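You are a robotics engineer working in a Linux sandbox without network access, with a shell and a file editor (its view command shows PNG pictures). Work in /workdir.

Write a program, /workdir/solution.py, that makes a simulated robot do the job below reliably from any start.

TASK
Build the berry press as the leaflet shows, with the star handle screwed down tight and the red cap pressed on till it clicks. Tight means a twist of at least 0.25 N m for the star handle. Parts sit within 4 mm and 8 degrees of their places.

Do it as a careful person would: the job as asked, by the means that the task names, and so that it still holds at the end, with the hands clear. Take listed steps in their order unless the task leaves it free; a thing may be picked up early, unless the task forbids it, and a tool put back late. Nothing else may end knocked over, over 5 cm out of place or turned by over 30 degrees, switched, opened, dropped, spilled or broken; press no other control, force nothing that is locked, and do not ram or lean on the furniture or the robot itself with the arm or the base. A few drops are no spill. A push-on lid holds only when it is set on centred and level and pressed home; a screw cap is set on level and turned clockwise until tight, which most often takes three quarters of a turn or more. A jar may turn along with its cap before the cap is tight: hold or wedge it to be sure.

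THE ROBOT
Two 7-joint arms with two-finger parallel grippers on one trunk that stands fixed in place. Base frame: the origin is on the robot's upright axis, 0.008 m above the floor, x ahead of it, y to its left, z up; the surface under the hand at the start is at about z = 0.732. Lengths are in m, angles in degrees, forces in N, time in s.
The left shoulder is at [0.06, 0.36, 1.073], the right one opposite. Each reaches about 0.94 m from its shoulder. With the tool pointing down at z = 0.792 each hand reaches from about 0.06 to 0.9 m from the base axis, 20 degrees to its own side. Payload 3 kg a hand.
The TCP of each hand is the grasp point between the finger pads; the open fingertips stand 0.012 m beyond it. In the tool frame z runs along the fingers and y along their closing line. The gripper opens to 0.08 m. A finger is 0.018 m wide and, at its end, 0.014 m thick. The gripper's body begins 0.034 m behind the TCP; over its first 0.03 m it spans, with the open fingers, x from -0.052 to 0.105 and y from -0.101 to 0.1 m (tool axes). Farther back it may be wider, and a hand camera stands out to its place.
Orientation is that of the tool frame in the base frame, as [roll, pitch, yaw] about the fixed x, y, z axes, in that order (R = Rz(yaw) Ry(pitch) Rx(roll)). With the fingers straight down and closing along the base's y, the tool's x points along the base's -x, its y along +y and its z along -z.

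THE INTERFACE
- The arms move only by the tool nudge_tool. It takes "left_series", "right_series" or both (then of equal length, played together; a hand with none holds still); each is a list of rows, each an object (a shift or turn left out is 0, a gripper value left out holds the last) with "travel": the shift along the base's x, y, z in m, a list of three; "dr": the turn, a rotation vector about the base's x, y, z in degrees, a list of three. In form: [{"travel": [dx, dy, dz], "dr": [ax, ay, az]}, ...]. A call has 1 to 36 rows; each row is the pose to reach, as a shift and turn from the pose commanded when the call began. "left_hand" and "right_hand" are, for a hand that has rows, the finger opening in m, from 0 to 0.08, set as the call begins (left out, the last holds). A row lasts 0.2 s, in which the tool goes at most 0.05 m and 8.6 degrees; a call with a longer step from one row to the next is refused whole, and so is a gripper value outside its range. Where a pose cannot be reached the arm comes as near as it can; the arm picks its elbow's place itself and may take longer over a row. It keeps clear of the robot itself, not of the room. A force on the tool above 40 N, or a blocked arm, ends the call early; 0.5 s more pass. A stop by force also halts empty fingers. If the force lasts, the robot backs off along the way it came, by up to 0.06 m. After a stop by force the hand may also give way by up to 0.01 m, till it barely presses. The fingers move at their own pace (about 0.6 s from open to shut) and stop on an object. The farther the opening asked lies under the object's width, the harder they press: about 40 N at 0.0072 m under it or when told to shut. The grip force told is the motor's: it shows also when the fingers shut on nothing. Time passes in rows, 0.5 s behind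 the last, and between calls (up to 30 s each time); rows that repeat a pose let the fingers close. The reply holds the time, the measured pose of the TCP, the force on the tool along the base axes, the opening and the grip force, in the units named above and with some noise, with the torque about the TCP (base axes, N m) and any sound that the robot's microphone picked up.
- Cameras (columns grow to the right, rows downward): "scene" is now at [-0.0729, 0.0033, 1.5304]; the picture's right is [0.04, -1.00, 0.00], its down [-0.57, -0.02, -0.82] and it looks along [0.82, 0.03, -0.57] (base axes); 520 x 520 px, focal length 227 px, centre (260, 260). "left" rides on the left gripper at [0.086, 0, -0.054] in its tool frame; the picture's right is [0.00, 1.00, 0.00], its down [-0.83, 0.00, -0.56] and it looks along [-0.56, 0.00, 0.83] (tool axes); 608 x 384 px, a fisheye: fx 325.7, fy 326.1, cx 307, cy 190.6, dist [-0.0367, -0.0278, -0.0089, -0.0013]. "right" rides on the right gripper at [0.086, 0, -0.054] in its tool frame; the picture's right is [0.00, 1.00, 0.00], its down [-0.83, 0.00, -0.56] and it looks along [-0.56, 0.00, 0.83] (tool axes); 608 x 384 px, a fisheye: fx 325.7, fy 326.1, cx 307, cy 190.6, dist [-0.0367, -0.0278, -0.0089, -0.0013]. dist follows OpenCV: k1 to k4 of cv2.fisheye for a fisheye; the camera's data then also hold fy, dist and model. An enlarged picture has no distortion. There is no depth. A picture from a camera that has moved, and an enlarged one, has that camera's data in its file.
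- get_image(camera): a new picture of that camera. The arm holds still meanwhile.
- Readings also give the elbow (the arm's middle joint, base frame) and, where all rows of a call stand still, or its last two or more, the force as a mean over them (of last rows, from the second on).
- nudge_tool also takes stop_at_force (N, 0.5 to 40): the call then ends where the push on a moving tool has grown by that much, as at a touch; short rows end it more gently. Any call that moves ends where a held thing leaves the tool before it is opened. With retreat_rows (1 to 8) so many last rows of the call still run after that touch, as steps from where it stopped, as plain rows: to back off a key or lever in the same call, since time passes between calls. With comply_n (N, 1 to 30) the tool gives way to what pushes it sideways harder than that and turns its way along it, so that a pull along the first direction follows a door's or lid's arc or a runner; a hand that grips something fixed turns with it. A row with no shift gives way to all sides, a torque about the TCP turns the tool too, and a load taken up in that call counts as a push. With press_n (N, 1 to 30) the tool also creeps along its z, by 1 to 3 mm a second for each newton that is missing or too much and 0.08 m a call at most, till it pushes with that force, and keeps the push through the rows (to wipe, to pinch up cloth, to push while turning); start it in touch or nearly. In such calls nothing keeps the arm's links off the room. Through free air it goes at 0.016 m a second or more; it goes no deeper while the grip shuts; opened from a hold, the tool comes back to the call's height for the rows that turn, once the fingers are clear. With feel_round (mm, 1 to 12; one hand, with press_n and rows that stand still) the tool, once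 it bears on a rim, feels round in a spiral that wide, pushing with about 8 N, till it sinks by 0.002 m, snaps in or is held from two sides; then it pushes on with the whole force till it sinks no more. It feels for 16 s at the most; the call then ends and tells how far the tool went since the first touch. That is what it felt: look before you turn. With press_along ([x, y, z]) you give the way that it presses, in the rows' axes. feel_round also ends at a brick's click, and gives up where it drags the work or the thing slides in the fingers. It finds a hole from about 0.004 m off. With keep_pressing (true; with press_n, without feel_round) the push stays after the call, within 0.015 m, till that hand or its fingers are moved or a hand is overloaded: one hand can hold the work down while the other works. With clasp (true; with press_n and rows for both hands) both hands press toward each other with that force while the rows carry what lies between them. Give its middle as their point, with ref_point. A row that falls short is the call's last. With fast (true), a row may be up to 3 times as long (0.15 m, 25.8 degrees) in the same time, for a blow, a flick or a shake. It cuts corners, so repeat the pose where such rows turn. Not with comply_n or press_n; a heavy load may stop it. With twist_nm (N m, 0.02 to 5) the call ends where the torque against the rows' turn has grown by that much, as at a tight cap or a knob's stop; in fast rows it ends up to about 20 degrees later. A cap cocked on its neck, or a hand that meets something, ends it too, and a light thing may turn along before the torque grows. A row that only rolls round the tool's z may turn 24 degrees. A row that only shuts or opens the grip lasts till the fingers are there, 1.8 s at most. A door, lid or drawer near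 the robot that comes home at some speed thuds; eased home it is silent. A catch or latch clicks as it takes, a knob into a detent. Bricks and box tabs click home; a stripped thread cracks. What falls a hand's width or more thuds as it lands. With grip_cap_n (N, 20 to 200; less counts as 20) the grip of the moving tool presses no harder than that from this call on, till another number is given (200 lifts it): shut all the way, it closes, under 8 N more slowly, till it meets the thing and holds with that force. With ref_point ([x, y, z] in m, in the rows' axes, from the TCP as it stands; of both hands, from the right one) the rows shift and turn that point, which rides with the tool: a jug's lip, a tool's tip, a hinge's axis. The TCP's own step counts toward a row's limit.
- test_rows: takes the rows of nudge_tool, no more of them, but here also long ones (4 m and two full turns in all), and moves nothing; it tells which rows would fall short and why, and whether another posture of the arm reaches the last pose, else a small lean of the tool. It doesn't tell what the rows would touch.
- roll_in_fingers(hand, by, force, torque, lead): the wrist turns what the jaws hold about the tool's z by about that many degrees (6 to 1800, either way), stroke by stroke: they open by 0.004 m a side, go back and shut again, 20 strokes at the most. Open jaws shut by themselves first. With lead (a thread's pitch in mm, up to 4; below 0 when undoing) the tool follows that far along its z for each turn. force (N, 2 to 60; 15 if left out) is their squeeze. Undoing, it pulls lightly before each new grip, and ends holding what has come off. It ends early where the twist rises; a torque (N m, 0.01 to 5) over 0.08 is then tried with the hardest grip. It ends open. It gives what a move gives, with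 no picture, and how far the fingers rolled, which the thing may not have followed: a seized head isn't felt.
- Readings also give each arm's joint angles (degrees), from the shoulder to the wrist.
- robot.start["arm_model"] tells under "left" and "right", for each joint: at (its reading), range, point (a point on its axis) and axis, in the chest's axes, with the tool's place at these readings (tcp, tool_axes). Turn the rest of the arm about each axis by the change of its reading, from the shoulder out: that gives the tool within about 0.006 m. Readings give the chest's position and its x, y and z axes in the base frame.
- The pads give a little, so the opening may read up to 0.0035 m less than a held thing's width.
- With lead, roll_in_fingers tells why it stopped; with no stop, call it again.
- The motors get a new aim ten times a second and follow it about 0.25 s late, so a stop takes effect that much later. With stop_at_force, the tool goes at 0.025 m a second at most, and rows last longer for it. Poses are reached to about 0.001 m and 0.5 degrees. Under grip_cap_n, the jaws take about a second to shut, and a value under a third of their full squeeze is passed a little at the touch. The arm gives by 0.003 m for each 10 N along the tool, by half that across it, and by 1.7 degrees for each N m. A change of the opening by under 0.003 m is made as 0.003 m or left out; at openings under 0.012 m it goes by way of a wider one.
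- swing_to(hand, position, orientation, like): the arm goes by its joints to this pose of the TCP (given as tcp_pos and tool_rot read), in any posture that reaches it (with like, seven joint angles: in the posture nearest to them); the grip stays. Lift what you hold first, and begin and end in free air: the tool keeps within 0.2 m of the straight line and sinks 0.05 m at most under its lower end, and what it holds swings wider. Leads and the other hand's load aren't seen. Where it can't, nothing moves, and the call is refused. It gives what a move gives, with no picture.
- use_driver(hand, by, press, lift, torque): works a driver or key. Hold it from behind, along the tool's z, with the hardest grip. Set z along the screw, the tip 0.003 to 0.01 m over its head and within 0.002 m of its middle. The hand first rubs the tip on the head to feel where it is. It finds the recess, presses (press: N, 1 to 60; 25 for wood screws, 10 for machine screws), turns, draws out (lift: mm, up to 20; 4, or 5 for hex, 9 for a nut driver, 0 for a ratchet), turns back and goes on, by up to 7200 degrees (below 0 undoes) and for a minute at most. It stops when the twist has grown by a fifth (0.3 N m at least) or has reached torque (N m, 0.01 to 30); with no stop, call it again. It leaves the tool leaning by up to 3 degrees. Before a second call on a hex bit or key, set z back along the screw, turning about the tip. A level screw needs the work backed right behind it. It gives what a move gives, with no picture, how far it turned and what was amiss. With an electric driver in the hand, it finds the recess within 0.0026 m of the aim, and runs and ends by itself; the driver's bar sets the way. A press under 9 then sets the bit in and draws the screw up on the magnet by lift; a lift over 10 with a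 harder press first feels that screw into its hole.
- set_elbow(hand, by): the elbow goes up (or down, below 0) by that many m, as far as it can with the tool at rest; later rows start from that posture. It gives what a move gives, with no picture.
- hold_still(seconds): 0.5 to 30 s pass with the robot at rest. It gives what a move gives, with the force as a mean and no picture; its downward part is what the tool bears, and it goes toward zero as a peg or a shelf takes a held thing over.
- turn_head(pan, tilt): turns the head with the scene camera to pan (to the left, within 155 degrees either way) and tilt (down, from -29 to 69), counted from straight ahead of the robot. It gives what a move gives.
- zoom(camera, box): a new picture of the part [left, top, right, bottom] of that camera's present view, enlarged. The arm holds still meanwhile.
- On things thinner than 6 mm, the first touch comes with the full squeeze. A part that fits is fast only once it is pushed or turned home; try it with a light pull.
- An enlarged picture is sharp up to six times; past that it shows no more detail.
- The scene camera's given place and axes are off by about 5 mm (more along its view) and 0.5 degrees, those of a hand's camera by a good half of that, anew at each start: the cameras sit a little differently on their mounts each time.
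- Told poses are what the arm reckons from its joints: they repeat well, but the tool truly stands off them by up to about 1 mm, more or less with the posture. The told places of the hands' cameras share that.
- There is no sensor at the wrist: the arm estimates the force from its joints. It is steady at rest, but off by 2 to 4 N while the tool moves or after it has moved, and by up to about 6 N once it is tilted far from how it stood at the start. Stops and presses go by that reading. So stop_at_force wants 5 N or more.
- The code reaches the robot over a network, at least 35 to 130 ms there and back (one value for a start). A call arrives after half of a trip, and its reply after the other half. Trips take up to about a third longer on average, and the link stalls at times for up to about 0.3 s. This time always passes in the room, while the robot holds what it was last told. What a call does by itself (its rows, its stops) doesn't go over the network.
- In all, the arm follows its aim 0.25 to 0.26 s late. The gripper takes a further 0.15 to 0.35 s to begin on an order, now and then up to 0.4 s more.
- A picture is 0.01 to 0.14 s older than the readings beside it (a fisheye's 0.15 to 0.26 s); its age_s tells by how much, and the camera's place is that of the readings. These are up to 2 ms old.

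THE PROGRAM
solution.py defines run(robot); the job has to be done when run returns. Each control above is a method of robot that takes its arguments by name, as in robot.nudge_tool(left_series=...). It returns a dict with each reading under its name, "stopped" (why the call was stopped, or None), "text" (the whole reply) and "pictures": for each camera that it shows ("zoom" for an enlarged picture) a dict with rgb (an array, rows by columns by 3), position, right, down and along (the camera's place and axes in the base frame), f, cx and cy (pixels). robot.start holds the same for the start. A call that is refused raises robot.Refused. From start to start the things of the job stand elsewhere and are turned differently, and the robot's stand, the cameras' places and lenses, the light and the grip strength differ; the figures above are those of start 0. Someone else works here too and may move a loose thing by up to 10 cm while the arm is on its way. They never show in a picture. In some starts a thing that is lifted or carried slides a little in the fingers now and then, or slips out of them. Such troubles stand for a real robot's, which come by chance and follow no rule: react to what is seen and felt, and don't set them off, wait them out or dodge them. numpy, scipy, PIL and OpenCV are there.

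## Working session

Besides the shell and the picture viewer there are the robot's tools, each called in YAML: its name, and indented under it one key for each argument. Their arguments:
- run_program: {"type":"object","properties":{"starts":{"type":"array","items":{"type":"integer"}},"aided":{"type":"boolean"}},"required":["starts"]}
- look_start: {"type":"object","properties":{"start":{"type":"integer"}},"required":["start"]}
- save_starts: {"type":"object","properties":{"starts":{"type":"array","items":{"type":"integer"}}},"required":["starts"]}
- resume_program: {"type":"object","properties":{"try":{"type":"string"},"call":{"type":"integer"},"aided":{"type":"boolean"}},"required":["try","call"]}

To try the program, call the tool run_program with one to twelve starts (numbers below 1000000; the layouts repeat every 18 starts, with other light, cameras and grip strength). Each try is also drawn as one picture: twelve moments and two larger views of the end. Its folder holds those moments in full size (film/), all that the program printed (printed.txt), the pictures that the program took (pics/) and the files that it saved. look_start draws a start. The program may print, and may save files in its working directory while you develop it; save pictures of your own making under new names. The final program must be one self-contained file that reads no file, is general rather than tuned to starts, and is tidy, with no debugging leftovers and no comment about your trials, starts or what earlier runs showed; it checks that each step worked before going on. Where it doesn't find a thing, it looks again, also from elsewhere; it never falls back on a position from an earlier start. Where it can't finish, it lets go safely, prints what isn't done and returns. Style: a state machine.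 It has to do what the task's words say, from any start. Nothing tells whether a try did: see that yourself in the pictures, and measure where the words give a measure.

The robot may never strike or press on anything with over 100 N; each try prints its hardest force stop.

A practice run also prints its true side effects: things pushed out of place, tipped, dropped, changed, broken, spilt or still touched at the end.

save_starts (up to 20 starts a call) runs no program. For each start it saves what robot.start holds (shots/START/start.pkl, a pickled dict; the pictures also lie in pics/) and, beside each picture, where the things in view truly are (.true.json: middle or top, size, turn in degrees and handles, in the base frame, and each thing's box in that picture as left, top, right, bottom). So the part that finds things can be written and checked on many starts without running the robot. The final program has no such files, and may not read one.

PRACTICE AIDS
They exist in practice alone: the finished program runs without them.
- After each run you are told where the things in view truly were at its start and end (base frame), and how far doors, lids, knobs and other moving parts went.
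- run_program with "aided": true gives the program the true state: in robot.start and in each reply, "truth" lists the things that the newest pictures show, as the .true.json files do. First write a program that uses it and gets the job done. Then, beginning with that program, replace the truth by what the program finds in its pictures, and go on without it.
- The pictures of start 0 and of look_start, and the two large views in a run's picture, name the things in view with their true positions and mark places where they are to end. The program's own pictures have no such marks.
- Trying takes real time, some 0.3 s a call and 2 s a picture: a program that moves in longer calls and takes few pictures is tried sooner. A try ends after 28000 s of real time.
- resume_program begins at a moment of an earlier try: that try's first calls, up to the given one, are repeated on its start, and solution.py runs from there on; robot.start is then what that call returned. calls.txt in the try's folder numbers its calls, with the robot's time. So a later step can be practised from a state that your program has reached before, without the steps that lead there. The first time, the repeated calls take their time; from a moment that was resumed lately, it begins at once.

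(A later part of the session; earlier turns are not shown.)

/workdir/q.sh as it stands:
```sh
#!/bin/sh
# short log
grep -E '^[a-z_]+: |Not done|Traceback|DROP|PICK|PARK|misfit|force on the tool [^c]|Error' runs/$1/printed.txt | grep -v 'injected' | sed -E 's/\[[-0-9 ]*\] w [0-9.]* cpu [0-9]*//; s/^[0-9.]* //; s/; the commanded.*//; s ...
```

```bash
cd /workdir && cat src/f_arm.py src/g_scene.py
```

```text
# ------------------------------------------------------------------- the arms

FOREARM_RADIUS = 0.055
WIDE_OPEN = 0.08
HALF_OPEN = 0.056
FINGERTIP = 0.012
CAMERA_MOUNT = shift(0.086, 0, -0.054) @ turn("y", -34.2) @ turn("z", 90)


class Trouble(Exception):
    """A step did not work out."""


class Obstacles:
    """What an arm has to keep clear of."""

    def __init__(self, bench, things):
        self.bench, self.things = bench, things
        self.points = np.vstack([thing.skin for thing in things] + [bench.place])

    def gap(self, body, graze=0.0):
        """The least gap to a thing that moves; it may come nearer to the bench by `graze`."""
        return min(body.gap(self.points).min(), self.bench.gap(body.skin).min() + graze)

    def forearm_gap(self, balls):
        return min(cdist(balls, self.points).min(), self.bench.gap(balls, 0.15).min()) - FOREARM_RADIUS


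class Link:
    """The robot and its latest readings."""

    def __init__(self, robot):
        self.robot, self.readings, self.sounds = robot, dict(robot.start), []

    def call(self, control, **arguments):
        try:
            reply = getattr(self.robot, control)(**arguments)
        except self.robot.Refused as refusal:
            raise Trouble(f"{control} was refused: {refusal}") from refusal
        self.readings.update(reply)
        self.sounds += [row for row in reply["text"].splitlines() if row.startswith("heard")]
        return reply


@dataclass
class Stance:
    """A pose of a tool that is in reach and has room."""
    cost: float = np.inf
    tool: np.ndarray = None
    joints: np.ndarray = None
    lift: float = 0.0       # by how much it had to be raised for that

    def __bool__(self):
        return self.tool is not None


class Arm:
    def __init__(self, link, side):
        self.link, self.side = link, side
        chest = shift(*link.readings["chest position"])
        chest[:3, :3] = np.array(link.readings["chest axes"]).T
        self.linkage = Linkage(link.readings["arm_model"][side], chest)
        self.home = shift(0.42, 0.5 if side == "left" else -0.5, 1.07) @ leaning(180, 0)
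        self.mount = Thing(None, np.eye(4))
        self.load = None  # what it holds, with its pose in the tool frame

    def reading(self, name):
        return np.array(self.link.readings[f"{self.side}_{name}"], float)

    @property
    def pose(self):
        return shift(*self.reading("tcp_pos")) @ turn("xyz", self.reading("tool_rot"))

    @property
    def joints(self):
        return np.radians(self.reading("joint angles"))

    @property
    def opening(self):
        return float(self.reading("width"))

    @property
    def hand(self):
        return Thing(hand_shape(round(self.opening / MM)), self.pose)

    def view(self):
        return View(self.link.call("get_image", camera=self.side)["pictures"][self.side], self.mount, self.hand)

    def gap(self, obstacles, tool, joints, opening, load=None, graze=0.0):
        """The room that the arm, and its load, would have in a pose."""
        gap = obstacles.gap(Thing(hand_shape(round(opening / MM)), tool), graze)
        if gap > 0 and load:
            gap = min(gap, obstacles.gap(Thing(load.shape, tool @ load.pose)))
        if gap > 0:
            gap = min(gap, obstacles.forearm_gap(self.linkage.forearm(joints)) - 6 * MM)
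        return gap

    def stance(self, tools, opening, obstacles, lifts, hover, limit=np.inf):
        """The easiest of some poses to come down to from `hover` above, raised as little as need be."""
        best = Stance(limit)
        tools = [tool for tool in tools if tool[2, 2] < -0.25]
        if not tools:
            return Stance()
        postures, strains = self.linkage.solve(tools + [raised(tool, hover) for tool in tools])
        costs = (strains + 0.04 * norm(postures - self.joints, axis=1)).reshape(2, -1).max(0)
        for index in np.argsort(costs):
            if costs[index] >= best.cost:
                break
            for lift in lifts[::-1]:
                tool = raised(tools[index], lift)
                if self.gap(obstacles, tool, postures[index], opening, graze=MM) < 1.5 * MM:
                    break
                room = self.gap(obstacles, tool, postures[index], opening, graze=0.02)
                cost = costs[index] + 60 * (lift - lifts[0]) + 0.5 * np.exp(-room / 0.008)
                if cost < best.cost:
                    best = Stance(cost, tool, postures[index], lift)
        return best or Stance()

    def rows(self, poses):
        rows, spin, start = [], np.zeros(3), self.pose
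        for pose in poses:
            travel, short = change(start, pose)
            spin = min(short, short - 2 * np.pi * unit(short), key=lambda way: norm(way - spin))
            rows.append({"travel": travel.tolist(), "dr": np.degrees(spin).tolist()})
        return {f"{self.side}_series": rows}

    def reaches(self, poses):
        some = poses[::-(len(poses) // 36 + 1)][::-1]
        return "every row is in reach" in self.link.call("test_rows", **self.rows(some))["text"]

    def is_at(self, pose, slack=0.005):
        travel, spin = change(self.pose, pose)
        return norm(travel) + 0.05 * norm(spin) < slack

    def follow(self, poses, opening=None, **options):
        """Go through the poses, till something stops the arm. Gives the last reply."""
        if opening is not None:
            options[f"{self.side}_hand"] = float(np.clip(opening, 0, WIDE_OPEN))
        for first in range(0, len(poses), 30):
            stretch = poses[first:first + 30]
            reply = self.link.call("nudge_tool", **self.rows(stretch), **options)
            if reply["stopped"] or not self.is_at(stretch[-1]):
                break
        return reply

    def move(self, goal, opening=None, step=0.03, **options):
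        """Go straight to a pose and settle there."""
        return self.follow(through([self.pose, goal], step) + [goal] * 2, opening, **options)

    def lower(self, goal, force=9):
        """Go gently to a pose. Tells how far from it a touch has stopped the tool."""
        stopped = self.move(goal, step=0.003, stop_at_force=force)["stopped"]
        return norm(change(self.pose, goal)[0]) if stopped or not self.is_at(goal) else 0.0

    def grip(self, opening):
        self.follow([self.pose] * 5, opening)

    def back_off(self):
        if not self.load:
            self.grip(self.opening + 0.007)
        self.move(raised(self.pose, np.clip(self.home[2, 3] - self.pose[2, 3], 0, 0.05)))

    def raise_elbow(self):
        """Long moves let the elbow sink; all plans count on it being up."""
        _, (points,), _ = self.linkage.forward(self.linkage.solve([self.pose], self.joints)[0])
        sag = float(points[3, 2] - self.reading("elbow")[2])
        if sag > 0.03:
            self.link.call("set_elbow", hand=self.side, by=sag)

    def ways(self, goal, joints, obstacles, opening):
        """Paths up, across and down to a pose that keep clear of everything, the lowest first."""
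        start = self.pose
        for height in max(start[2, 3], goal[2, 3]) + np.arange(0, 0.3, 0.025):
            first, last = raised(start, height - start[2, 3]), raised(goal, height - goal[2, 3])
            (before,), _ = self.linkage.solve([first], self.joints)
            (after,), _ = self.linkage.solve([last], joints)
            postures = spaced(before, after, 0.1)
            tools = self.linkage.forward(postures)[0]
            straight = np.linspace(first[:3, 3], last[:3, 3], len(tools))
            for across in [placed(*pair) for pair in zip(tools, straight)], list(tools):
                if all(self.gap(obstacles, *state, opening, self.load) > 0.015 for state in zip(across, postures)):
                    yield through([start, first]) + through([first, *across[1:-1], last]) + through([last, goal])

    def travel(self, goal, joints, obstacles, opening=None):
        """Go to a pose, in a posture like the given one, over whatever is in between."""
        self.raise_elbow()
        widest = max(self.opening, opening or 0)
        for way in islice(self.ways(goal, joints, obstacles, widest), 6):
            if self.reaches(way):
                stopped = self.follow(way + [goal] * 2, opening)["stopped"]
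                break
        else:
            stopped = self.swing(goal, joints, obstacles) or self.move(goal, opening)["stopped"]
        if stopped or not self.is_at(goal):
            raise Trouble(f"the {self.side} hand did not arrive: {stopped or 'it fell short'}")

    def swing(self, goal, joints, obstacles):
        """Change the posture, high above the work, and end above a pose."""
        height = obstacles.bench.place[2] + 0.36
        self.move(raised(self.pose, max(0, height - self.pose[2, 3])))
        above = raised(goal, max(0, height - goal[2, 3]))
        return self.link.call(
            "swing_to", hand=self.side, position=above[:3, 3].tolist(), like=np.degrees(joints).tolist(),
            orientation=Rotation.from_matrix(above[:3, :3]).as_euler("xyz", degrees=True).tolist())["stopped"]

    def go_home(self, obstacles):
        if not self.is_at(self.home):
            self.travel(self.home, self.linkage.solve([self.home])[0][0], obstacles)

    def go_look(self, target, distance, like, obstacles, asides=(0,)):
        """Bring the camera to where it sees a point, turned much like a given pose.

        The point is seen at one of the angles `asides` to the right of the picture's middle.
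        """
        tools, costs = [], []
        turned = [like] + [leaning(*angles) for angles in product(range(0, 360, 30), (0, 20, 40, 60))]
        for tool, side, farther in product(turned, asides, (0, 0.04, 0.09)):
            camera = tool @ CAMERA_MOUNT @ turn("y", side)
            eye = target - (distance + farther) * camera[:3, 2]
            tools.append(nudged(tool, eye - camera[:3, 3]))
            hidden = any(thing.hides(target[None], eye)[0] for thing in obstacles.things)
            costs.append(2 * norm(change(like, tool)[1]) + 10 * farther + 5 * hidden)
        postures, strains = self.linkage.solve(np.array(tools))
        for index in np.argsort(costs + strains)[:np.isfinite(strains).sum()]:
            if self.gap(obstacles, tools[index], postures[index], WIDE_OPEN, self.load) > 0.02:
                return self.travel(tools[index], postures[index], obstacles, None if self.load else WIDE_OPEN)
        raise Trouble(f"the {self.side} hand finds no place to look from")


# ------------------------------------------------------------------ the scene

class Scene:
    """Where the board, the pan and the parts are. A part that is lost or held has no pose."""

    TILE = 88   # an enlarged picture of so many pixels is still sharp

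    def __init__(self, link):
        self.link, self.mount = link, Thing(None, np.eye(4))
        self.bench, self.rack = Thing(Shape(BOARD, TABLE, BEHIND_BOARD)), Thing(RACK)
        self.pan = Part(PAN.shape, kind=PAN)
        self.parts = [Part(kind.shape, kind=kind) for kind in [STAVE] * 8 + [HOOP, PLATE, SPACER, WASHER, HANDLE, CAP]]

    def first(self, kind):
        return next(part for part in self.parts if part.kind is kind)

    def things(self, *apart):
        return [thing for thing in (self.rack, self.pan, *self.parts) if thing.pose is not None and thing not in apart]

    def obstacles(self, *apart):
        return Obstacles(self.bench, self.things(*apart))

    def glance(self):
        return View(self.link.call("get_image", camera="scene")["pictures"]["scene"], self.mount)

    def overview(self):
        """The head camera's view of all that the arms can reach, put together from enlarged pictures."""
        whole = self.glance()
        corners = whole.project(np.vstack([lattice((0.36, 1.02), (-0.66, 0.66), [0.73]), [0.9, 0, 0.95]]))
        count = np.minimum(np.ceil(np.ptp(corners, axis=0) / self.TILE), whole.corner // self.TILE).astype(int)
        first = (corners.min(0) + corners.max(0) - count * self.TILE) / 2
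        left, top = np.clip(first, 0, whole.corner - count * self.TILE).astype(int).tolist()
        tiles = [[self.link.call("zoom", camera="scene", box=[x, y, x + self.TILE, y + self.TILE])["pictures"]["zoom"]
                  for x in range(left, left + count[0] * self.TILE, self.TILE)]
                 for y in range(top, top + count[1] * self.TILE, self.TILE)]
        rgb = np.vstack([np.hstack([tile["rgb"] for tile in row]) for row in tiles])
        return View({**tiles[0][0], "rgb": rgb}, self.mount)

    def find_pan(self, view):
        known = self.pan.pose is not None
        middle = self.pan.place if known else np.array([0.7, 0, 0.745])
        spots = middle + lattice(spaced(-0.26, 0.26, 0.005), spaced(-0.32, 0.32, 0.005), [0])
        found = Thing(PAN.shape, next(likely_poses([view], PAN.shape, facing((0, 15, 30)), spots, 1)))
        share = fit(Doubt(found, (5, 5, 1), (0.01, 0.01, 8)), [view], [])
        if (share if known else locate(found, view, [])) < PAN.clarity:
            raise Trouble("the pan is not to be seen")
        self.move_pan(found.pose)
        self.orient_pan([view])

    def orient_pan(self, views):
        """The slots look alike; the spout and the posts tell which way round the pan stands."""
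        def shown(pose):
            return sum(agreement(Thing(SPOUT_AND_POSTS, pose), [view], []) for view in views)
        self.pan.pose = max((self.pan.pose @ turned for turned in turns(8)), key=shown)

    def move_pan(self, pose):
        for part in self.parts:
            if part.mounted:
                part.pose = pose @ inv(self.pan.pose) @ part.pose
        self.pan.pose = pose

    def track_pan(self, views, hidden_by=()):
        """Correct the pan's pose a little. Tells whether it is still there."""
        found = Thing(PAN.shape, self.pan.pose)
        others = [*self.things(self.pan), *hidden_by]
        there = fit(Doubt(found, (2, 2, 0.5), (0.01, 0.01, 1)), views, others) > PAN.clarity
        if there:
            self.move_pan(found.pose)
        return there

    def find_board(self, view):
        spots = self.pan.place + lattice(*[spaced(-0.18, 0.18, 0.006)] * 2, [0])
        lies = facing(range(-24, 25, 2))
        boards = [Thing(BOARD_WITH_STAVES, pose) for pose in likely_poses([view], BOARD_WITH_STAVES, lies, spots, 2)]
        shares = [fit(Doubt(board, (4, 4, 0.2), (0.01, 0.01, 1)), [view], [self.pan]) for board in boards]
        if max(shares) < 0.5:
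            raise Trouble("the board with the staves is not to be seen")
        self.bench.pose = self.rack.pose = boards[np.argmax(shares)].pose
        for stave, holder in zip(self.parts, HOLDERS):
            stave.pose = self.rack.pose @ holder

    def find_leaflet(self, views):
        """The leaflet stands behind the board. Unless it is found, the arms keep out of all that room."""
        spots = carry(self.bench.pose, lattice(spaced(0.21, 0.36, 0.004), spaced(-0.4, 0, 0.004), [-9 * MM]))
        lies = facing(bearing(self.bench.pose[:3, 0]) + np.arange(-12, 13))
        leaflet = Thing(LEAFLET, next(likely_poses(views, LEAFLET, lies, spots, 1)))
        if fit(Doubt(leaflet, (4, 4, 0.2), (0.01, 0.01, 1)), views, []) > 0.55:
            room = Block(1.035 * LEAFLET_CORNERS, inv(self.bench.pose) @ leaflet.pose @ shift(-0.01))
            self.bench.shape = Shape(BOARD, TABLE, room)

    def align_rack(self, part):
        """A stave that was measured in its holder tells more exactly where the rack is."""
        off = min((part.place - carry(self.rack.pose, holder[:3, 3]) for holder in HOLDERS), key=norm)
        if norm(off) < 5 * MM:
            self.rack.pose = nudged(self.rack.pose, off / 2)

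    def stands(self, kind):
        """Free places to put a part down, in groups: upright, tipped so that it falls upright, and lying.

        A stave only stands in the rack. All else goes on the table before the board.
        """
        obstacles = self.obstacles(self.rack)
        for tilt in (0, -90) if kind is STAVE else (0, 25, -90):
            poses = [shift(-0.21, y, -9 * MM) @ grounded(kind.shape, turn("yz", (tilt, heading)))
                     for y, heading in product((0, -0.14, 0.14), (-45, 45))]
            stands = [Thing(kind.shape, self.rack.pose @ pose) for pose in (poses if tilt or kind is not STAVE else HOLDERS)]
            yield [stand.pose for stand in stands if obstacles.gap(stand, graze=0.03) > 0.01]

    def spots(self, views, step):
        """Points of the board and the table that the views show."""
        spots = lattice(spaced(-0.36, 0.3, step), spaced(-0.53, 0.53, step), [0.0])
        spots = spots[self.bench.shape.gap(spots + [-0.01, 0, MM]) > 0]
        spots[:, 2] -= TABLE.gap(spots) * (BOARD.gap(spots) > MM)
        spots = carry(self.bench.pose, spots)
        return spots[np.all([view.shows(spots) & (view.scale(spots) > 700) for view in views], 0)]

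    def lost(self, kind):
        return [part for part in self.parts if part.kind is kind and part.pose is None]

    def search(self, kind, views, lies, spots, known):
        """Look for the lost parts of a kind on some spots, but not where known things show."""
        rough = [view.without(known) for view in views]
        poses = [part.last_seen for part in self.lost(kind) if part.last_seen is not None]
        poses += likely_poses(rough, kind.shape, lies, spots, 4 ** len(views)) if len(spots) else ()
        shares = {}
        for trial in (Thing(kind.shape, pose) for pose in poses):
            shares[trial] = fit(Doubt(trial, (4, 4, 2 * len(views)), 3 if kind is HOOP else 12), views, self.things())
        for trial in sorted(shares, key=shares.get, reverse=True):
            new = all(norm(thing.place - trial.place) > 0.012 for thing in self.things())
            free = self.obstacles(self.rack).gap(trial, graze=2 * MM) > -3.5 * MM
            if shares[trial] > kind.clarity + 0.08 and new and free and self.lost(kind):
                self.lost(kind)[0].pose = trial.pose

    def search_nearby(self, kind, views, point):
        """Look round a point for parts that lie any way up, also on top of the rack or the pan."""
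        spots = self.spots(views, 5.5 * MM)
        spots = spots[norm((spots - point)[:, :2], axis=1) < 0.2]
        on_rack = spots[self.rack.gap(spots) < 0.025] + 0.011 * UP
        on_pan = spots[norm(spots - self.pan.place, axis=1) < 0.09] + 0.027 * UP
        self.search(kind, views, any_rests(kind), np.vstack([spots, on_rack, on_pan]), self.things(self.rack, self.pan))

    def take_stock(self, view, apart=None):
        """See which loose parts are still where they were, and look for the others upright."""
        loose = [part for part in self.parts if not part.mounted and part is not apart]
        for part in loose:
            if part.pose is not None:
                trial, others = Thing(part.shape, part.pose), self.things(part)
                if len(view.edges(trial, others)) > 40 and fit(Doubt(trial, 2, 1), [view], others) < 0.5:
                    part.lose(part.pose)
        for part in sorted(loose, key=lambda part: -part.shape.size):
            if part.pose is None and part.kind is not STAVE:
                upright = [grounded(part.shape, pose) for pose in facing(range(0, 360 // len(part.kind.turns), 20))]
                self.search(part.kind, [view], upright, self.spots([view], 4 * MM), self.things())

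    def free_seats(self, part):
        """The seats for a part in which no other one was seen, those far from the rack first."""
        others = [Thing(other.shape, other.last_seen if other.pose is None else other.pose)
                  for other in self.parts if other.kind is part.kind and other is not part]
        seats = [seat for seat in part.kind.seats
                 if all(other.gap(carry(self.pan.pose @ seat, 0.7 * part.shape.skin)).min() > 2 * MM for other in others)]
        return sorted(seats, key=lambda seat: (inv(self.rack.pose) @ self.pan.pose @ seat)[1, 3])

    def nearest_seat(self, part):
        return min(part.kind.seats, key=lambda seat: norm(carry(self.pan.pose, seat[:3, 3]) - part.place))

    def misfit(self, part):
        """How far a part is beside and above its seat, and by how much it leans."""
        off = inv(self.pan.pose @ self.nearest_seat(part)) @ part.pose
        lean = min(angle((off @ turned)[:3, 2], UP) for turned in part.kind.turns)
        return norm(off[:2, 3]), off[2, 3], lean

    def is_on(self, part):
        """Whether a part is near enough to its seat for the work to go on."""
        limits = {HOOP: (10 * MM, 35 * MM, 20), PLATE: (3.5 * MM, 45 * MM, 7)}
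        return all(np.less(self.misfit(part), limits.get(part.kind, (3.5 * MM, part.kind.proud + 3 * MM, 7))))
```

```bash
cd /workdir && for r in 192 193 194; do echo "== $r"; ./q.sh 038_start$r 120 | grep -v '^PICK' ; done
```

```text
== 192
# 57 PICK stave l  cost 0.25 lift 0 hold 4
OK [0.1 0.8 0.5]
# 84 PICK stave l  cost 0.21 lift 0 hold 4
OK [0.5 0.7 0.8]
# 108 PICK stave l  cost 0.29 lift 0 hold 0
OK [0.2 0.7 0.4]
# 132 PICK stave l  cost 0.33 lift 0 hold 0
OK [0.2 1.1 0.7]
# 157 PICK stave l  cost 0.56 lift 0 hold 4
OK [0.6 0.3 0.4]
# 183 PICK stave l  cost 0.69 lift 0 hold 4
OK [0.6 0.4 0.6]
# 209 PICK stave l  cost 0.95 lift 0 hold 4
OK [0.6 0.1 0.2]
# 235 PICK stave l  cost 1.36 lift 0 hold 0
OK [ 0.2 -0.4  0.4]
# 259 PICK hoop l  cost 0.70 lift 0 hold 4
DROP hoop 8 13 [609.1  75.7 877.9]
9 find: the hoop is not to be seen
Not done: hoop, pressing plate, spacer, washer, star handle, red cap
== 193
# 61 PICK stave l  cost 0.50 lift 0 hold 4
OK [0.3 0.6 0.4]
# 88 PICK stave l  cost 0.37 lift 0 hold 4
OK [0.6 1.2 0.7]
# 112 PICK stave l  cost 0.29 lift 0 hold 4
OK [0.4 0.9 0.3]
# 136 PICK stave l  cost 0.30 lift 0 hold 4
OK [0.2 0.8 0.2]
# 161 PICK stave l  cost 0.40 lift 0 hold 4
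OK [0.3 0.3 0.3]
# 187 PICK stave l  cost 0.45 lift 0 hold 4
DROP stave 2 12 [703.4  88.9 968.1]
# 224 PICK stave l  cost 0.86 lift 0 hold 19
carry: the stave is not in the fingers
# 260 PICK stave l  cost 0.83 lift 0 hold 19
# 265 PARK stave l  
park: the stave needs another grip
# 298 PICK stave l  cost 0.44 lift 0 hold 0
OK [0.6 1.2 0.8]
# 325 PICK stave l  cost 0.51 lift 0 hold 4
OK [0.2 0.3 0.4]
# 349 PICK stave l  cost 1.06 lift 0 hold 0
DROP stave 33 52 [720.9  69.7 969.1]
drag: the stave had to be slid into the open
# 415 PICK stave l  cost 0.70 lift 2 hold 8
# 420 PARK stave l  
park: the left hand did not arrive: the held thing left the tool
drag: the stave had to be slid into the open
# 483 PICK stave l  cost 0.89 lift 3 hold 19
# 488 PARK stave l  
park: the stave needs another grip
# 521 PICK stave l  cost 0.31 lift 0 hold 0
carry: the left hand did not arrive: the held thing left the tool
# 565 PICK stave l  cost 0.92 lift 2 hold 8
# 570 PARK stave l  
park: the stave needs another grip
# 604 PICK stave l  cost 0.29 lift 0 hold 0
OK [0.5 1.1 0.4]
# 632 PICK hoop r  cost 2.38 lift 0 hold 4
DROP hoop 8 45 [ 717.8 -160.6  927.7]
# 669 PICK hoop r  cost 0.89 lift 0 hold 0
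OK [ 4.4 25.3  2.1]
OK [3.4 0.7 0.7]
OK [0.6 0.8 0.1]
# 730 PICK pressing plate r  cost 0.42 lift 0 hold 0
DROP pressing plate 9 17 [ 699.  -106.   986.8]
# 767 PICK pressing plate r  cost 0.38 lift 0 hold 0
OK [0.2 0.  0.8]
# 792 PICK spacer r  cost 0.26 lift 0 hold 0
DROP spacer 19 38 [ 671.9 -131.1  988.9]
8 find: the spacer is not to be seen
drag: the spacer had to be slid into the open
Not done: spacer, washer, star handle, red cap
== 194
# 57 PICK stave l  cost 0.30 lift 0 hold 4
OK [0.2 0.8 0.2]
# 84 PICK stave l  cost 0.37 lift 0 hold 0
OK [0.2 0.5 0.4]
# 108 PICK stave l  cost 0.31 lift 0 hold 4
OK [0.2 0.8 0.3]
# 132 PICK stave l  cost 0.32 lift 0 hold 4
OK [0.5 0.3 0.4]
# 156 PICK stave l  cost 0.52 lift 0 hold 4
OK [0.6 0.3 0.5]
# 182 PICK stave l  cost 0.61 lift 0 hold 4
OK [0.7 0.5 0.3]
# 208 PICK stave l  cost 0.85 lift 0 hold 4
OK [0.1 0.7 0.3]
# 232 PICK stave l  cost 1.29 lift 0 hold 0
OK [0.4 0.8 0.6]
# 258 PICK hoop l  cost 0.78 lift 0 hold 4
DROP hoop 3 14 [652.7 -59.9 951.3]
# 294 PICK hoop r  cost 0.28 lift 0 hold 4
OK [ 4.5 10.9 12.3]
OK [0.4 0.1 0.4]
# 336 PICK pressing plate r  cost 0.27 lift 0 hold 0
DROP pressing plate 8 18 [ 670.8 -126.7  983.2]
# 371 PICK pressing plate r  cost 0.32 lift 0 hold 0
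OK [ 0.5 -0.   0.2]
# 397 PICK spacer r  cost 0.09 lift 0 hold 0
DROP spacer 11 29 [578.1 -37.1 984.6]
# 434 PICK spacer l  cost 0.39 lift 0 hold 0
OK [ 0.4 -0.1  0.6]
# 462 PICK washer r  cost 0.28 lift 2 hold 0
pick: the washer is not in the fingers
# 488 PICK washer r  cost 0.25 lift 0 hold 2
DROP washer 8 15 [672.5  -8.7 962.9]
find: the washer is not to be seen
3 drag: the washer had to be slid into the open
4 find: the washer is not to be seen
Not done: washer, star handle, red cap
```

```bash
cd /workdir && cat src/d_vision.py src/e_kin.py; cat dev/debug.py dev/drops.py dev/lg.py; ls runs/038_start192 runs/038_start192/film
```

```text
# -------------------------------------------------------------------- seeing

DIRECTIONS = 12


def crosswise(slants):
    return np.stack([-np.sin(slants), np.cos(slants)], 1)


def votes(slants):
    """Weights for edges that give each direction the same say; they add up to 1, or less for very few."""
    normals = crosswise(slants)
    return (normals @ inv(normals.T @ normals + np.eye(2)) * normals).sum(1) / 2


class View:
    """The edges in one picture, and the camera that took it.

    The mount's pose is how far the camera truly stands off its told place.
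    """

    def __init__(self, picture, mount, hand=None):
        self.mount, self.hand, self.rgb = mount, hand, picture["rgb"]
        self.told = shift(*picture["position"])
        axes = np.array([picture[axis] for axis in ("right", "down", "along")])
        self.told[:3, :3] = Rotation.from_matrix(axes.T).as_matrix()
        self.focal = np.array([picture["f"], picture.get("fy", picture["f"])])
        self.centre = np.array([picture["cx"], picture["cy"]]) - 0.5
        self.bend = picture.get("dist")
        self.corner = np.array(self.rgb.shape[1::-1]) - 1
        self.index(*self.find_edges())

    def find_edges(self):
        """The pixels on sharp edges (shadows have soft ones), and each edge's slant."""
        image = cv2.GaussianBlur(self.rgb.astype(np.float32), (0, 0), 0.9)
        gain = 25 / np.sqrt(cv2.blur(image, (15, 15)) + 15)
        across, down = ((cv2.Sobel(image, -1, *order) * gain).astype(np.int16) for order in ((1, 0), (0, 1)))
        steepness = np.hypot(across, down).max(2)
        least = max(2.5 * np.median(steepness), 18)
        sharp = steepness > 1.8 * cv2.erode(steepness, np.ones((5, 5)))
        rows, columns = np.nonzero(sharp * cv2.Canny(across, down, least, 1.7 * least, L2gradient=True))
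        slopes = across[rows, columns] + 1j * down[rows, columns]
        return np.stack([columns, rows], 1), np.angle(-(slopes ** 2).sum(1)) / 2

    def index(self, spots, slants):
        """Keep edges for lookup: in a tree, and as a map of distances for each direction."""
        self.spots, self.slants, self.tree = spots, slants, KDTree(self.features(spots, slants))
        self.distances = np.ones((DIRECTIONS, *self.rgb.shape[:2]), np.uint8)
        for number, layer in enumerate(self.distances):
            columns, rows = spots[np.cos(2 * (slants - np.pi * number / DIRECTIONS)) > 0.83].T
            layer[rows, columns] = 0
            layer[:] = cv2.convertScaleAbs(np.minimum(cv2.distanceTransform(layer, cv2.DIST_L2, 3), 99), alpha=4)
            layer[[0, -1]] = layer[:, [0, -1]] = 255

    def without(self, things):
        """This view, less the edges that the hand and known things account for."""
        known = np.zeros(self.rgb.shape[:2], np.uint8)
        for thing in filter(None, [*things, self.hand]):
            for solid in thing.shape.solids:
                points = carry(thing.pose, solid.skin(4 * MM))
                pixels = self.project(points[self.shows(points)]).round().astype(np.int32)
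                if len(pixels):
                    cv2.fillConvexPoly(known, cv2.convexHull(pixels), 1)
        kept = cv2.dilate(known, np.ones((5, 5)))[self.spots[:, 1], self.spots[:, 0]] == 0
        rest = copy(self)
        rest.index(self.spots[kept], self.slants[kept])
        return rest

    @staticmethod
    def features(pixels, slants):
        return np.column_stack([pixels, 3 * np.cos(2 * slants), 3 * np.sin(2 * slants)])

    @property
    def pose(self):
        return self.told @ self.mount.pose

    @property
    def eye(self):
        return self.pose[:3, 3]

    def scale(self, point):
        """Pixels to the metre at a point."""
        return self.focal[0] / norm(point - self.eye, axis=-1)

    def project(self, points):
        points = within(self.pose, points)
        if self.bend is None:
            return points[..., :2] / points[..., 2:] * self.focal + self.centre
        out = np.hypot(points[..., :1], points[..., 1:2]) + 1e-12
        off = np.minimum(np.arctan2(out, points[..., 2:]), 1.2)
        return points[..., :2] * (off / out * np.polyval([*self.bend[::-1], 1], off * off)) * self.focal + self.centre

    def shows(self, points):
        pixels = self.project(points)
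        return ((pixels > 3) & (pixels < self.corner - 3)).all(1) & (angle(points - self.eye, self.pose[:3, 2]) < 57)

    def edges(self, thing, others):
        """The edges of a thing that the picture should show, in the thing's frame."""
        edges = thing.shape.outline(within(thing.pose, self.eye), thing.shape.step)
        points = carry(thing.pose, edges[:, :3])
        shown = self.shows(points)
        for other in [*others, self.hand]:
            if other not in (thing, None):
                shown[shown] = ~other.hides(points[shown], self.eye)
        return edges[shown]

    def draw(self, edges, poses):
        """Where the edges come to lie in the picture for each pose, and their slants."""
        turned = poses[:, :3, :3].transpose(0, 2, 1)
        points = edges[:, :3] @ turned + poses[:, None, :3, 3]
        pixels = self.project(points)
        along = self.project(points + 0.1 * MM * edges[:, 3:] @ turned) - pixels
        return pixels, np.arctan2(along[..., 1], along[..., 0])

    def likeness(self, edges, poses, slack):
        """For each pose, the share of the edges that lie on the picture's, give or take the slack."""
        if not len(edges):
            return np.zeros(len(poses))
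        pixels, slants = self.draw(edges[::len(edges) // 120 + 1], poses)
        columns, rows = np.clip(pixels + 0.5, 0, self.corner).astype(int).T
        layers = np.rint(slants.T * (DIRECTIONS / np.pi)).astype(int) % DIRECTIONS
        worth = np.exp(-(np.arange(256) / 4 / (1 + slack * self.scale(poses[0, :3, 3]))) ** 2)
        return votes(slants[0]) @ worth[self.distances[layers, rows, columns]]

    def matches(self, edges, pose, slack):
        """Which edges the picture shows, their slants, and the ways in pixels to where it shows them."""
        (pixels,), (slants,) = self.draw(edges, pose[None])
        far, nearest = self.tree.query(self.features(pixels, slants))
        return far < 1.2 + slack * self.scale(carry(pose, edges[:, :3])), slants, self.spots[nearest] - pixels

    def misses(self, edges, pose, slack):
        """The edges' points that have a match, their miss in pixels, and how a shift would change it."""
        found, slants, ways = self.matches(edges, pose, slack)
        points, normals = carry(pose, edges[found, None, :3]), crosswise(slants[found])
        moved = (self.project(points + 1e-5 * np.eye(3)) - self.project(points)) / 1e-5
        return points[:, 0], (ways[found] * normals).sum(1), (moved @ normals[..., None])[..., 0]


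class Doubt:
    """How far a thing may be off its pose: in mm along and degrees about the axes of a frame."""

    def __init__(self, thing, travel, spin, frame=None):
        self.thing, self.start, self.off = thing, thing.pose, np.zeros(6)
        self.frame = shift(*thing.place) if frame is None else frame
        self.spread = np.r_[np.multiply(travel, [MM] * 3), np.radians(spin) * np.ones(3)]

    def poses(self, offs):
        steps = offs * self.spread
        motions = np.tile(np.eye(4), (len(steps), 1, 1))
        motions[:, :3, :3], motions[:, :3, 3] = Rotation.from_rotvec(steps[:, 3:]).as_matrix(), steps[:, :3]
        return self.frame @ motions @ inv(self.frame) @ self.start

    def settle(self, off):
        self.off, self.thing.pose = off, self.poses(off[None])[0]

    def slopes(self, frame, points, pulls):
        pulls = pulls @ frame[:3, :3]
        return np.hstack([pulls, np.cross(within(frame, points), pulls)]) * self.spread


def scatter(doubt, views, others):
    """Try many poses within the doubt, ever closer round the best ones."""
    chance, thing = np.random.default_rng(0), doubt.thing
    reach = doubt.spread[:3].max() + doubt.spread[3:].max() * thing.shape.size / 4
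    best, width = np.zeros((30, 6)), 1.0
    while width == 1 or width * reach > 0.8 * MM:
        offs = np.vstack([best, np.repeat(best, 20, 0) + width * chance.normal(size=(600, 6))])
        poses = doubt.poses(offs)
        scores = np.mean([view.likeness(view.edges(thing, others), poses, width * reach / 4) for view in views], 0)
        best = offs[np.argsort(0.002 * (offs ** 2).sum(1) - scores)[:30]]
        doubt.settle(best[0])
        width *= 0.6


def refine(doubts, views, others):
    """Least squares on the edges, for things and camera mounts alike."""
    mounts = [view.mount for view in views]
    pairs = [(view, doubt.thing) for view in views for doubt in doubts if doubt.thing not in mounts]
    for count, slack in enumerate(MM * np.array([2, 1.5, 1, 1, 0.7, 0.7, 0.5, 0.5])):
        if count % 4 == 0:
            outlines = [view.edges(thing, others) for view, thing in pairs]
        slopes, wanted = [np.eye(6 * len(doubts))], [-doubt.off for doubt in doubts]
        for (view, thing), edges in zip(pairs, outlines):
            points, misses, pulls = view.misses(edges, thing.pose, slack)
            weights = 4 / np.sqrt(len(edges) + 20) / np.hypot(1, 2 * misses / (1 + slack * view.scale(points)))
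            pulls = pulls * weights[:, None]
            slopes.append(np.hstack([doubt.slopes(doubt.frame, points, pulls) if doubt.thing is thing
                                     else doubt.slopes(view.pose, points, -pulls) * (doubt.thing is view.mount)
                                     for doubt in doubts]))
            wanted.append(misses * weights)
        steps = np.linalg.lstsq(np.vstack(slopes), np.concatenate(wanted))[0]
        for doubt, step in zip(doubts, steps.reshape(-1, 6)):
            doubt.settle(doubt.off + step)


def agreement(thing, views, others):
    """The share of a thing's edges that the pictures bear out; the worst picture counts.

    A crease between two faces may not show in flat light, so only a missing contour counts against it.
    """
    shares = []
    for view in views:
        edges = view.edges(thing, others)
        behind = edges[:, :3] + MM * unit(edges[:, :3] - within(thing.pose, view.eye))
        found, slants, _ = view.matches(edges, thing.pose, 0.5 * MM)
        due = found | (thing.shape.gap(behind) > -0.15 * MM)
        shares.append(votes(slants[due]) @ found[due])
    return min(shares)


def fit(doubt, views, others):
    """Move a thing to where the pictures show it, and tell how well they do."""
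    scatter(doubt, views, others)
    refine([doubt], views, others)
    return agreement(doubt.thing, views, others)


def locate(thing, view, others):
    """Fit an upright thing that may be some centimetres off its place, in any direction."""
    thing.pose = next(likely_poses([view], thing.shape, [thing.pose], lattice(*[spaced(-0.05, 0.05, 0.005)] * 3), 1))
    return fit(Doubt(thing, 7, (0.01, 0.01, 3)), [view], others)


def calibrate(thing, views, others):
    """Find an upright thing and the cameras' mounts together, from views all round it."""
    mounts = list(dict.fromkeys(view.mount for view in views))
    slopes, wanted = [0.1 * np.eye(3 * len(mounts), 3 * len(mounts) + 3)], [np.zeros(3 * len(mounts))]
    for view in views:
        locate(thing, view, others)
        slopes.append(np.hstack([-view.pose[:3, :3] * (mount is view.mount) for mount in mounts] + [np.eye(3)]))
        wanted.append(thing.place)
    *offsets, place = np.linalg.lstsq(np.vstack(slopes), np.concatenate(wanted))[0].reshape(-1, 3)
    thing.pose = placed(thing.pose, place)
    for mount, offset in zip(mounts, offsets):
        mount.pose = mount.pose @ shift(*offset)
    refine([Doubt(thing, 5, (0.01, 0.01, 2))] + [Doubt(mount, 4, 0.4) for mount in mounts], views, others)
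    return agreement(thing, views, others)


def likely_poses(views, shape, lies, spots, count):
    """The most promising poses for a shape that lies in one of some ways on one of the spots."""
    poses, scores = [], []
    cells = np.unique((spots - spots.min(0)) // (0.23 if len(views) == 1 else 0.14), axis=0, return_inverse=True)[1]
    for lie, cell in product(lies, np.unique(cells)):
        batch, score = np.tile(lie, (np.sum(cells == cell), 1, 1)), 1
        batch[:, :3, 3] += spots[cells == cell]
        for view in views:
            edges = shape.outline(within(batch.mean(0), view.eye), 2.5 * shape.step)
            score = score * view.likeness(edges, batch, 2 * MM + shape.size / 100)
            kept = np.argsort(-score)[:len(batch) // 20 + 3]
            batch, score = batch[kept], score[kept]
        poses.append(batch)
        scores.append(score)
    poses, scores = np.vstack(poses), np.concatenate(scores)
    for _ in range(count):
        best = poses[scores.argmax()]
        yield best
        scores[(norm((poses - best)[:, :2, 3], axis=1) < 0.015) & (angle(poses[:, :3, 2], best[:3, 2]) < 25)] = -1


# ---------------------------------------------------------------- kinematics

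class Linkage:
    """One arm's joints, for many postures at once. Angles are in radians here.

    The ranges are narrowed to postures with the elbow well bent and the wrist not flipped.
    """

    SEEDS = np.radians([[0, 30, 0, 90, 0, 60, 0], [0, 40, 0, 130, 0, -25, 0]])

    def __init__(self, model, chest):
        self.rest = np.radians(model["at"])
        self.low, self.high = np.radians(model["range"]).T
        self.low[3:6] = np.radians([44, -125, -30])
        self.high[4] = np.radians(125)
        self.points = carry(chest, model["point"])
        self.axes = unit(np.array(model["axis"]) @ chest[:3, :3].T)
        self.tool = shift(*model["tcp"])
        self.tool[:3, :3] = Rotation.from_matrix(np.array(model["tool_axes"]).T).as_matrix()
        self.tool = chest @ self.tool
        self.shoulder = self.points[0]

    def forward(self, joints):
        """The tool's poses, and a point on each joint's axis with that axis."""
        frame = np.tile(np.eye(4), (len(joints), 1, 1))
        points, axes = [], []
        for point, axis, turned in zip(self.points, self.axes, (joints - self.rest).T):
            points.append(frame[:, :3, :3] @ point + frame[:, :3, 3])
            axes.append(frame[:, :3, :3] @ axis)
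            step = np.tile(np.eye(4), (len(joints), 1, 1))
            step[:, :3, :3] = Rotation.from_rotvec(turned[:, None] * axis).as_matrix()
            step[:, :3, 3] = point - step[:, :3, :3] @ point
            frame = frame @ step
        return frame @ self.tool, np.stack(points, 1), np.stack(axes, 1)

    def solve(self, poses, near=None):
        """Postures for the poses, and their strain (infinite where out of reach)."""
        seeds = self.SEEDS if near is None else near[None]
        joints = np.tile(seeds, (len(poses), 1))
        poses = np.repeat(poses, len(seeds), 0)
        if near is None:
            joints[:, 0] = np.radians(bearing((poses[:, :3, 3] - self.shoulder).T)) * self.axes[0, 2]
        middle, half = (self.high + self.low) / 2, (self.high - self.low) / 2
        for count in range(32):
            tool, points, axes = self.forward(joints)
            miss = np.hstack([(poses - tool)[:, :3, 3], 0.3 * (poses - tool)[:, :3, 2]])
            slope = np.concatenate([np.cross(axes, tool[:, None, :3, 3] - points),
                                    0.3 * np.cross(axes, tool[:, None, :3, 2])], 2)
            ease = -0.2 * ((joints - middle) / half) ** 5 - joints * [0, 0, 0.3, 0, 0, 0, 0]
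            ease *= (count < 24) * np.array([1, 1, 1, 1, 1, 1, 0])
            wanted = miss - np.einsum("nji,nj->ni", slope, ease)
            square = slope.transpose(0, 2, 1) @ slope + np.eye(6) * (1e-2 if count < 8 else 1e-4)
            step = ease + (slope @ np.linalg.solve(square, wanted[..., None]))[..., 0]
            step /= np.maximum(1, abs(step).max(1, keepdims=True) / 0.4)
            joints = np.clip(joints + step, self.low, self.high)
        tool, _, axes = self.forward(joints)
        have, want = tool[:, :3, 0], poses[:, :3, 0]
        joints[:, 6] += np.arctan2((np.cross(have, want) * axes[:, 6]).sum(1), (have * want).sum(1))
        joints[:, 6] -= 2 * np.pi * np.round((joints[:, 6] - (middle if near is None else near)[6]) / (2 * np.pi))
        room = np.degrees(np.minimum(joints - self.low, self.high - joints))
        strain = 2 * np.exp(-room / 14).sum(1) + 0.3 * joints[:, 2] ** 2 + 0.2 * joints[:, 4] ** 2
        strain[(norm(miss, axis=1) > MM) | (room[:, 6] < 6)] = np.inf
        better = np.arange(0, len(poses), len(seeds)) + strain.reshape(-1, len(seeds)).argmin(1)
        return joints[better], strain[better]

    def forearm(self, joints):
        """The centres of balls of FOREARM_RADIUS that cover the forearm in one posture."""
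        _, (points,), (axes,) = self.forward(joints[None])
        back, inward = unit(points[3] - points[5]), axes[5] * self.axes[0, 2]
        return points[5] + lattice((0, 0.07, 0.14, 0.21), (0, 0.065)) @ np.stack([back, inward])




# ---- development only
import pickle,time,traceback
np.set_printoptions(suppress=True,linewidth=200,precision=1)
_B=None;_log=[];_truth=[]
_NAMES={'pan':'pan','stave':'stave','hoop':'hoop','pressing plate':'plate','spacer':'block','washer':'washer','star handle':'handle','red cap':'cap'}
def _t(): return _B.link.readings['time_s']
_call=Link.call;_n=[0]
def _dcall(s,c,**a):
    r=_call(s,c,**a);_n[0]+=1
    ex=[x for x in r['text'].split('\n') if not x.startswith(('left_','right_','chest','head','time_s')) and 'joints allow' not in x and 'every row' not in x]
    if c in('zoom','get_image'):
        if r.get('truth'):
            if c=='get_image': _truth[:]=r['truth']
        S=_B.scene;h=a['camera']
        A={x.side:x for x in _B.arms}.get(h)
        p=dict(next(iter(r['pictures'].values())));del p['rgb']
        _log.append(dict(n=_n[0],state=_st[0],cam=h,pic=p,truth=r.get('truth'),tool=A and A.pose,opening=A and A.opening,load=A and A.load and A.load.pose,mount=(A or S).mount.pose,
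            leaflet=np.unique(np.vstack(S.bench.shape.solids[2].lines),axis=0)*1000,pan=S.pan.pose,bench=S.bench.pose,parts=[p.pose for p in S.parts],part=_B.part and S.parts.index(_B.part)))
    elif ex or r['stopped'] or c in('swing_to','set_elbow'):
        h=_B.arm.side
        print('   ',_t(),'#',_n[0],c,[x.split('; the commanded')[0][:150] for x in ex],r.get(h+'_tcp_pos'),r.get(h+'_contact_force'),r.get(h+'_width'))
    return r
Link.call=_dcall
_vinit=View.__init__;_fits=[]
def _dv(s,*a):
    _vinit(s,*a);s.n=_n[0]
View.__init__=_dv
_SH={id(k.shape):k.name for k in(PAN,STAVE,HOOP,PLATE,SPACER,WASHER,HANDLE,CAP)};_SH[id(RACK)]='rack';_SH[id(BOARD_WITH_STAVES)]='board'
_fit=fit
def fit(doubt,views,others):
    q=_fit(doubt,views,others);t=doubt.thing
    _fits.append(dict(n=_n[0],state=_st[0],name=_SH.get(id(t.shape)),views=[v.n for v in views],start=doubt.start,frame=doubt.frame,spread=doubt.spread,pose=t.pose,q=q,others=[(_SH.get(id(o.shape)),o.pose) for o in others if o is not t]))
    k=[k for k in(PAN,STAVE,HOOP,PLATE,SPACER,WASHER,HANDLE,CAP) if k.shape is t.shape]
    if k and views[0].hand is not None and _st[0]!='calibrate' and (_st[0]!='find' or q>.55):
        n=_NAMES[k[0].name];c=carry(t.pose,[0,-.012,.085]) if n=='pan' else t.place
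        T=[x for x in _truth if x['name'].split()[-1]==n];d=change(doubt.start,t.pose);F=doubt.frame[:3,:3]
        s=f"      #{_n[0]} fit {n} v{len(views)} q{q:.2f} moved {d[0]@F*1000} {np.degrees(d[1]@F)} tilt {angle(t.pose[:3,2],UP):.0f}"
        if T:
            x=min(T,key=lambda x:norm(c-x['centre']));s+=f"/{x['tilt']} err {(c-x['centre'])*1000}"
        print(s)
    return q
_st=['']
def _wrap(name):
    f=getattr(Build,name)
    def g(s):
        _st[0]=name
        print(_t(),'#',_n[0],name.upper(),s.part.kind.name if s.part else '',s.arm.side[0],np.degrees(s.arm.joints).round().astype(int),'w',s.arm.opening,'cpu',round(time.process_time()),
              f'cost {s.grasp.cost:.2f} lift {s.grasp.lift*1000:.0f} hold {s.part.kind.holds.index(s.hold) if s.hold in s.part.kind.holds else -1}' if name in('pick','insert') else '')
        return f(s)
    g.__name__=name;setattr(Build,name,g)
for _k in 'survey calibrate arrange find approach pick carry insert inspect screw press finish recover give_up park settle'.split():
    if hasattr(Build,_k): _wrap(_k)
_mis=Build.check_seat
def _desc():
    P=[t for t in _truth if 'pan' in t['name']]
    if not P: return ''
    P=P[0];pan=shift(*P['centre'])@turn('z',P['yaw'])@shift(0,.012,-.085);o=[];h=''
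    for t in _truth:
        q=within(pan,t['centre'])*1000
        if norm(q[:2])>60 or t is P or 'board' in t['name']: continue
        if 'stave' in t['name']:
            b=round(bearing(q)/45)*45;o.append((b%360,f"{t['tilt']*np.sign(within(turn('z',b),q)[0]-46):.0f}"))
        else: h+=f"{t['name'].split()[-1]} d{norm(q[:2]):.0f}@{bearing(q)%360:.0f} z{q[2]:.0f} t{t['tilt']} "
    return h+'| '+' '.join(x[1] for x in sorted(o))
def _dmis(s,*a):
    r=_mis(s,*a);print('      misfit',np.array(r)*[1000,1000,1],_desc());return r
Build.check_seat=_dmis
def run(robot):
    global _B
    _B=Build(robot)
    try: _B.run()
    except Exception: print(traceback.format_exc())
    pickle.dump(_log,open('log.pkl','wb'));pickle.dump(_fits,open('fits.pkl','wb'))
    print(' '*2500)


# ---- fault injection for practice
_follow=Arm.follow;_dropped=set();_rng=[None]
def _dfollow(s,poses,opening=None,**o):
    if _rng[0] is None: _rng[0]=np.random.default_rng(int(abs(s.link.robot.start['left_tcp_pos'][0])*1e4))
    p=_B.part
    if s.load and _st[0]=='carry' and norm(change(s.pose,poses[-1])[0])>.06 and p not in _dropped:
        _dropped.add(p)
        if _rng[0].random()<(_PS if p.kind is STAVE else _PO):
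            k=int(_rng[0].uniform(0,.85)*(len(poses)-3))
            if k: _follow(s,poses[:k])
            _follow(s,poses[k:k+3],s.opening+.008);print('DROP',p.kind.name,k,len(poses),s.pose[:3,3]*1000)
            _follow(s,[s.pose]*5,0)
            return {'stopped':'injected'}
    return _follow(s,poses,opening,**o)
Arm.follow=_dfollow
import pickle,glob,time,sys,os
os.environ['OMP_NUM_THREADS']=os.environ['OPENBLAS_NUM_THREADS']='1'
from PIL import Image
for f in sorted(glob.glob('/workdir/src/[a-h]_*.py')): exec(compile(open(f).read(),f,'exec'))
np.set_printoptions(suppress=True,linewidth=200,precision=2)
KINDS={k.name:k for k in(PAN,STAVE,HOOP,PLATE,SPACER,WASHER,HANDLE,CAP)}
SH={n:k.shape for n,k in KINDS.items()};SH['rack']=RACK;SH['board']=BOARD_WITH_STAVES
ORDER=[STAVE]*8+[HOOP,PLATE,SPACER,WASHER,HANDLE,CAP]
class Run:
    def __init__(s,d):
        d='/workdir/runs/'+d;s.d=d;log=pickle.load(open(d+'/log.pkl','rb'))
        fs=sorted((f for f in glob.glob(d+'/pics/*.png') if '/000_' not in f),key=lambda f:int(f.split('/')[-1].split('_')[0]))
        if len(fs)!=len(log): print('pics',len(fs),len(log))
        for l,f in zip(log,fs): l['file']=f
        s.log={l['n']:l for l in log}
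        s.fits=pickle.load(open(d+'/fits.pkl','rb')) if os.path.exists(d+'/fits.pkl') else []
    def pic(s,n): l=s.log[n];return dict(l['pic'],rgb=np.array(Image.open(l['file']).convert('RGB')))
    def view(s,n):
        l=s.log[n];m=Thing(None,l['mount'])
        if l['cam']=='scene':
            T=[]
            while 'zoom' in s.log[n]['file']: T.insert(0,s.pic(n));n-=1
            rows={}
            for t in T: rows.setdefault(round(t['cy']),[]).append(t['rgb'])
            return View(dict(T[0],rgb=np.vstack([np.hstack(r) for r in rows.values()])),m)
        return View(s.pic(n),m,Thing(hand_shape(round(l['opening']/MM)),l['tool']))
    def things(s,n):
        l=s.log[n]
        return [Thing(sh,p) for sh,p in [(RACK,l['bench']),(PAN.shape,l['pan'])]+[(k.shape,p) for k,p in zip(ORDER,l['parts'])] if p is not None]
    def fit(s,n,name=None,k=0):
        f=[f for f in s.fits if f['n']==n and name in(None,f['name'])][k]
        return f,[s.view(v) for v in f['views']],[Thing(SH[a],p) for a,p in f['others'] if a]
    def doubt(s,f):
        d=Doubt(Thing(SH[f['name']],f['start']),1,1,f['frame']);d.spread=f['spread'];return d
def overlay(v,things,others=(),size=380,crop=True,marks=True):
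    P=np.vstack([v.project(t.skin) for t in things]);c=(P.min(0)+P.max(0))/2;h=np.ptp(P,axis=0).max()*.6+6
    if not crop: c=v.corner/2;h=v.corner.max()/2
    k=size/(2*h);M=np.array([[k,0,size/2-k*c[0]],[0,k,size/2-k*c[1]]])
    im=cv2.warpAffine(v.rgb,M,(size,size),flags=cv2.INTER_CUBIC)
    for u in (v.spots*k+M[:,2]).round().astype(int):
        if marks and 0<=u[0]<size and 0<=u[1]<size: im[u[1],u[0]]=(0,255,255)
    for t in things:
        e=v.edges(t,others)
        if not len(e) or not marks: continue
        for u in v.project(carry(t.pose,e[:,:3])): cv2.circle(im,tuple((u*k+M[:,2]).round().astype(int).tolist()),1,(255,0,0),-1)
        for u in v.project(v.misses(e,t.pose,.0005)[0]): cv2.circle(im,tuple((u*k+M[:,2]).round().astype(int).tolist()),1,(0,0,255),-1)
    return im if v.hand is None else im[::-1,::-1].copy()
def sheet(ims,cols,out='/workdir/a.png'):
    ims=list(ims)
    while len(ims)%cols: ims.append(ims[0]*0)
    Image.fromarray(np.vstack([np.hstack(ims[i:i+cols]) for i in range(0,len(ims),cols)])).save(out)
def err(a,b):
    t,r=change(b,a);return np.r_[t*1000,np.degrees(r)].round(1)
if __name__=='__main__':
    ims=[]
    for a in sys.argv[1:]:
        if '_start' in a: R=Run(a);continue
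        n,_,name=a.partition(':');f,V,O=R.fit(int(n),next((k for k in SH if name and name in k),None))
        ims+=[overlay(v,[Thing(SH[f['name']],f['pose'])],O) for v in V]
    sheet(ims,min(len(ims),4))
runs/038_start192:
calls.txt
film
film.png
fits.pkl
log.pkl
pics
printed.txt
solution.py

runs/038_start192/film:
00_0s.png
01_74s.png
02_168s.png
03_332s.png
04_650s.png
05_876s.png
06_1203s.png
07_1574s.png
08_2066s.png
09_2365s.png
10_2678s.png
11_2980s.png
```

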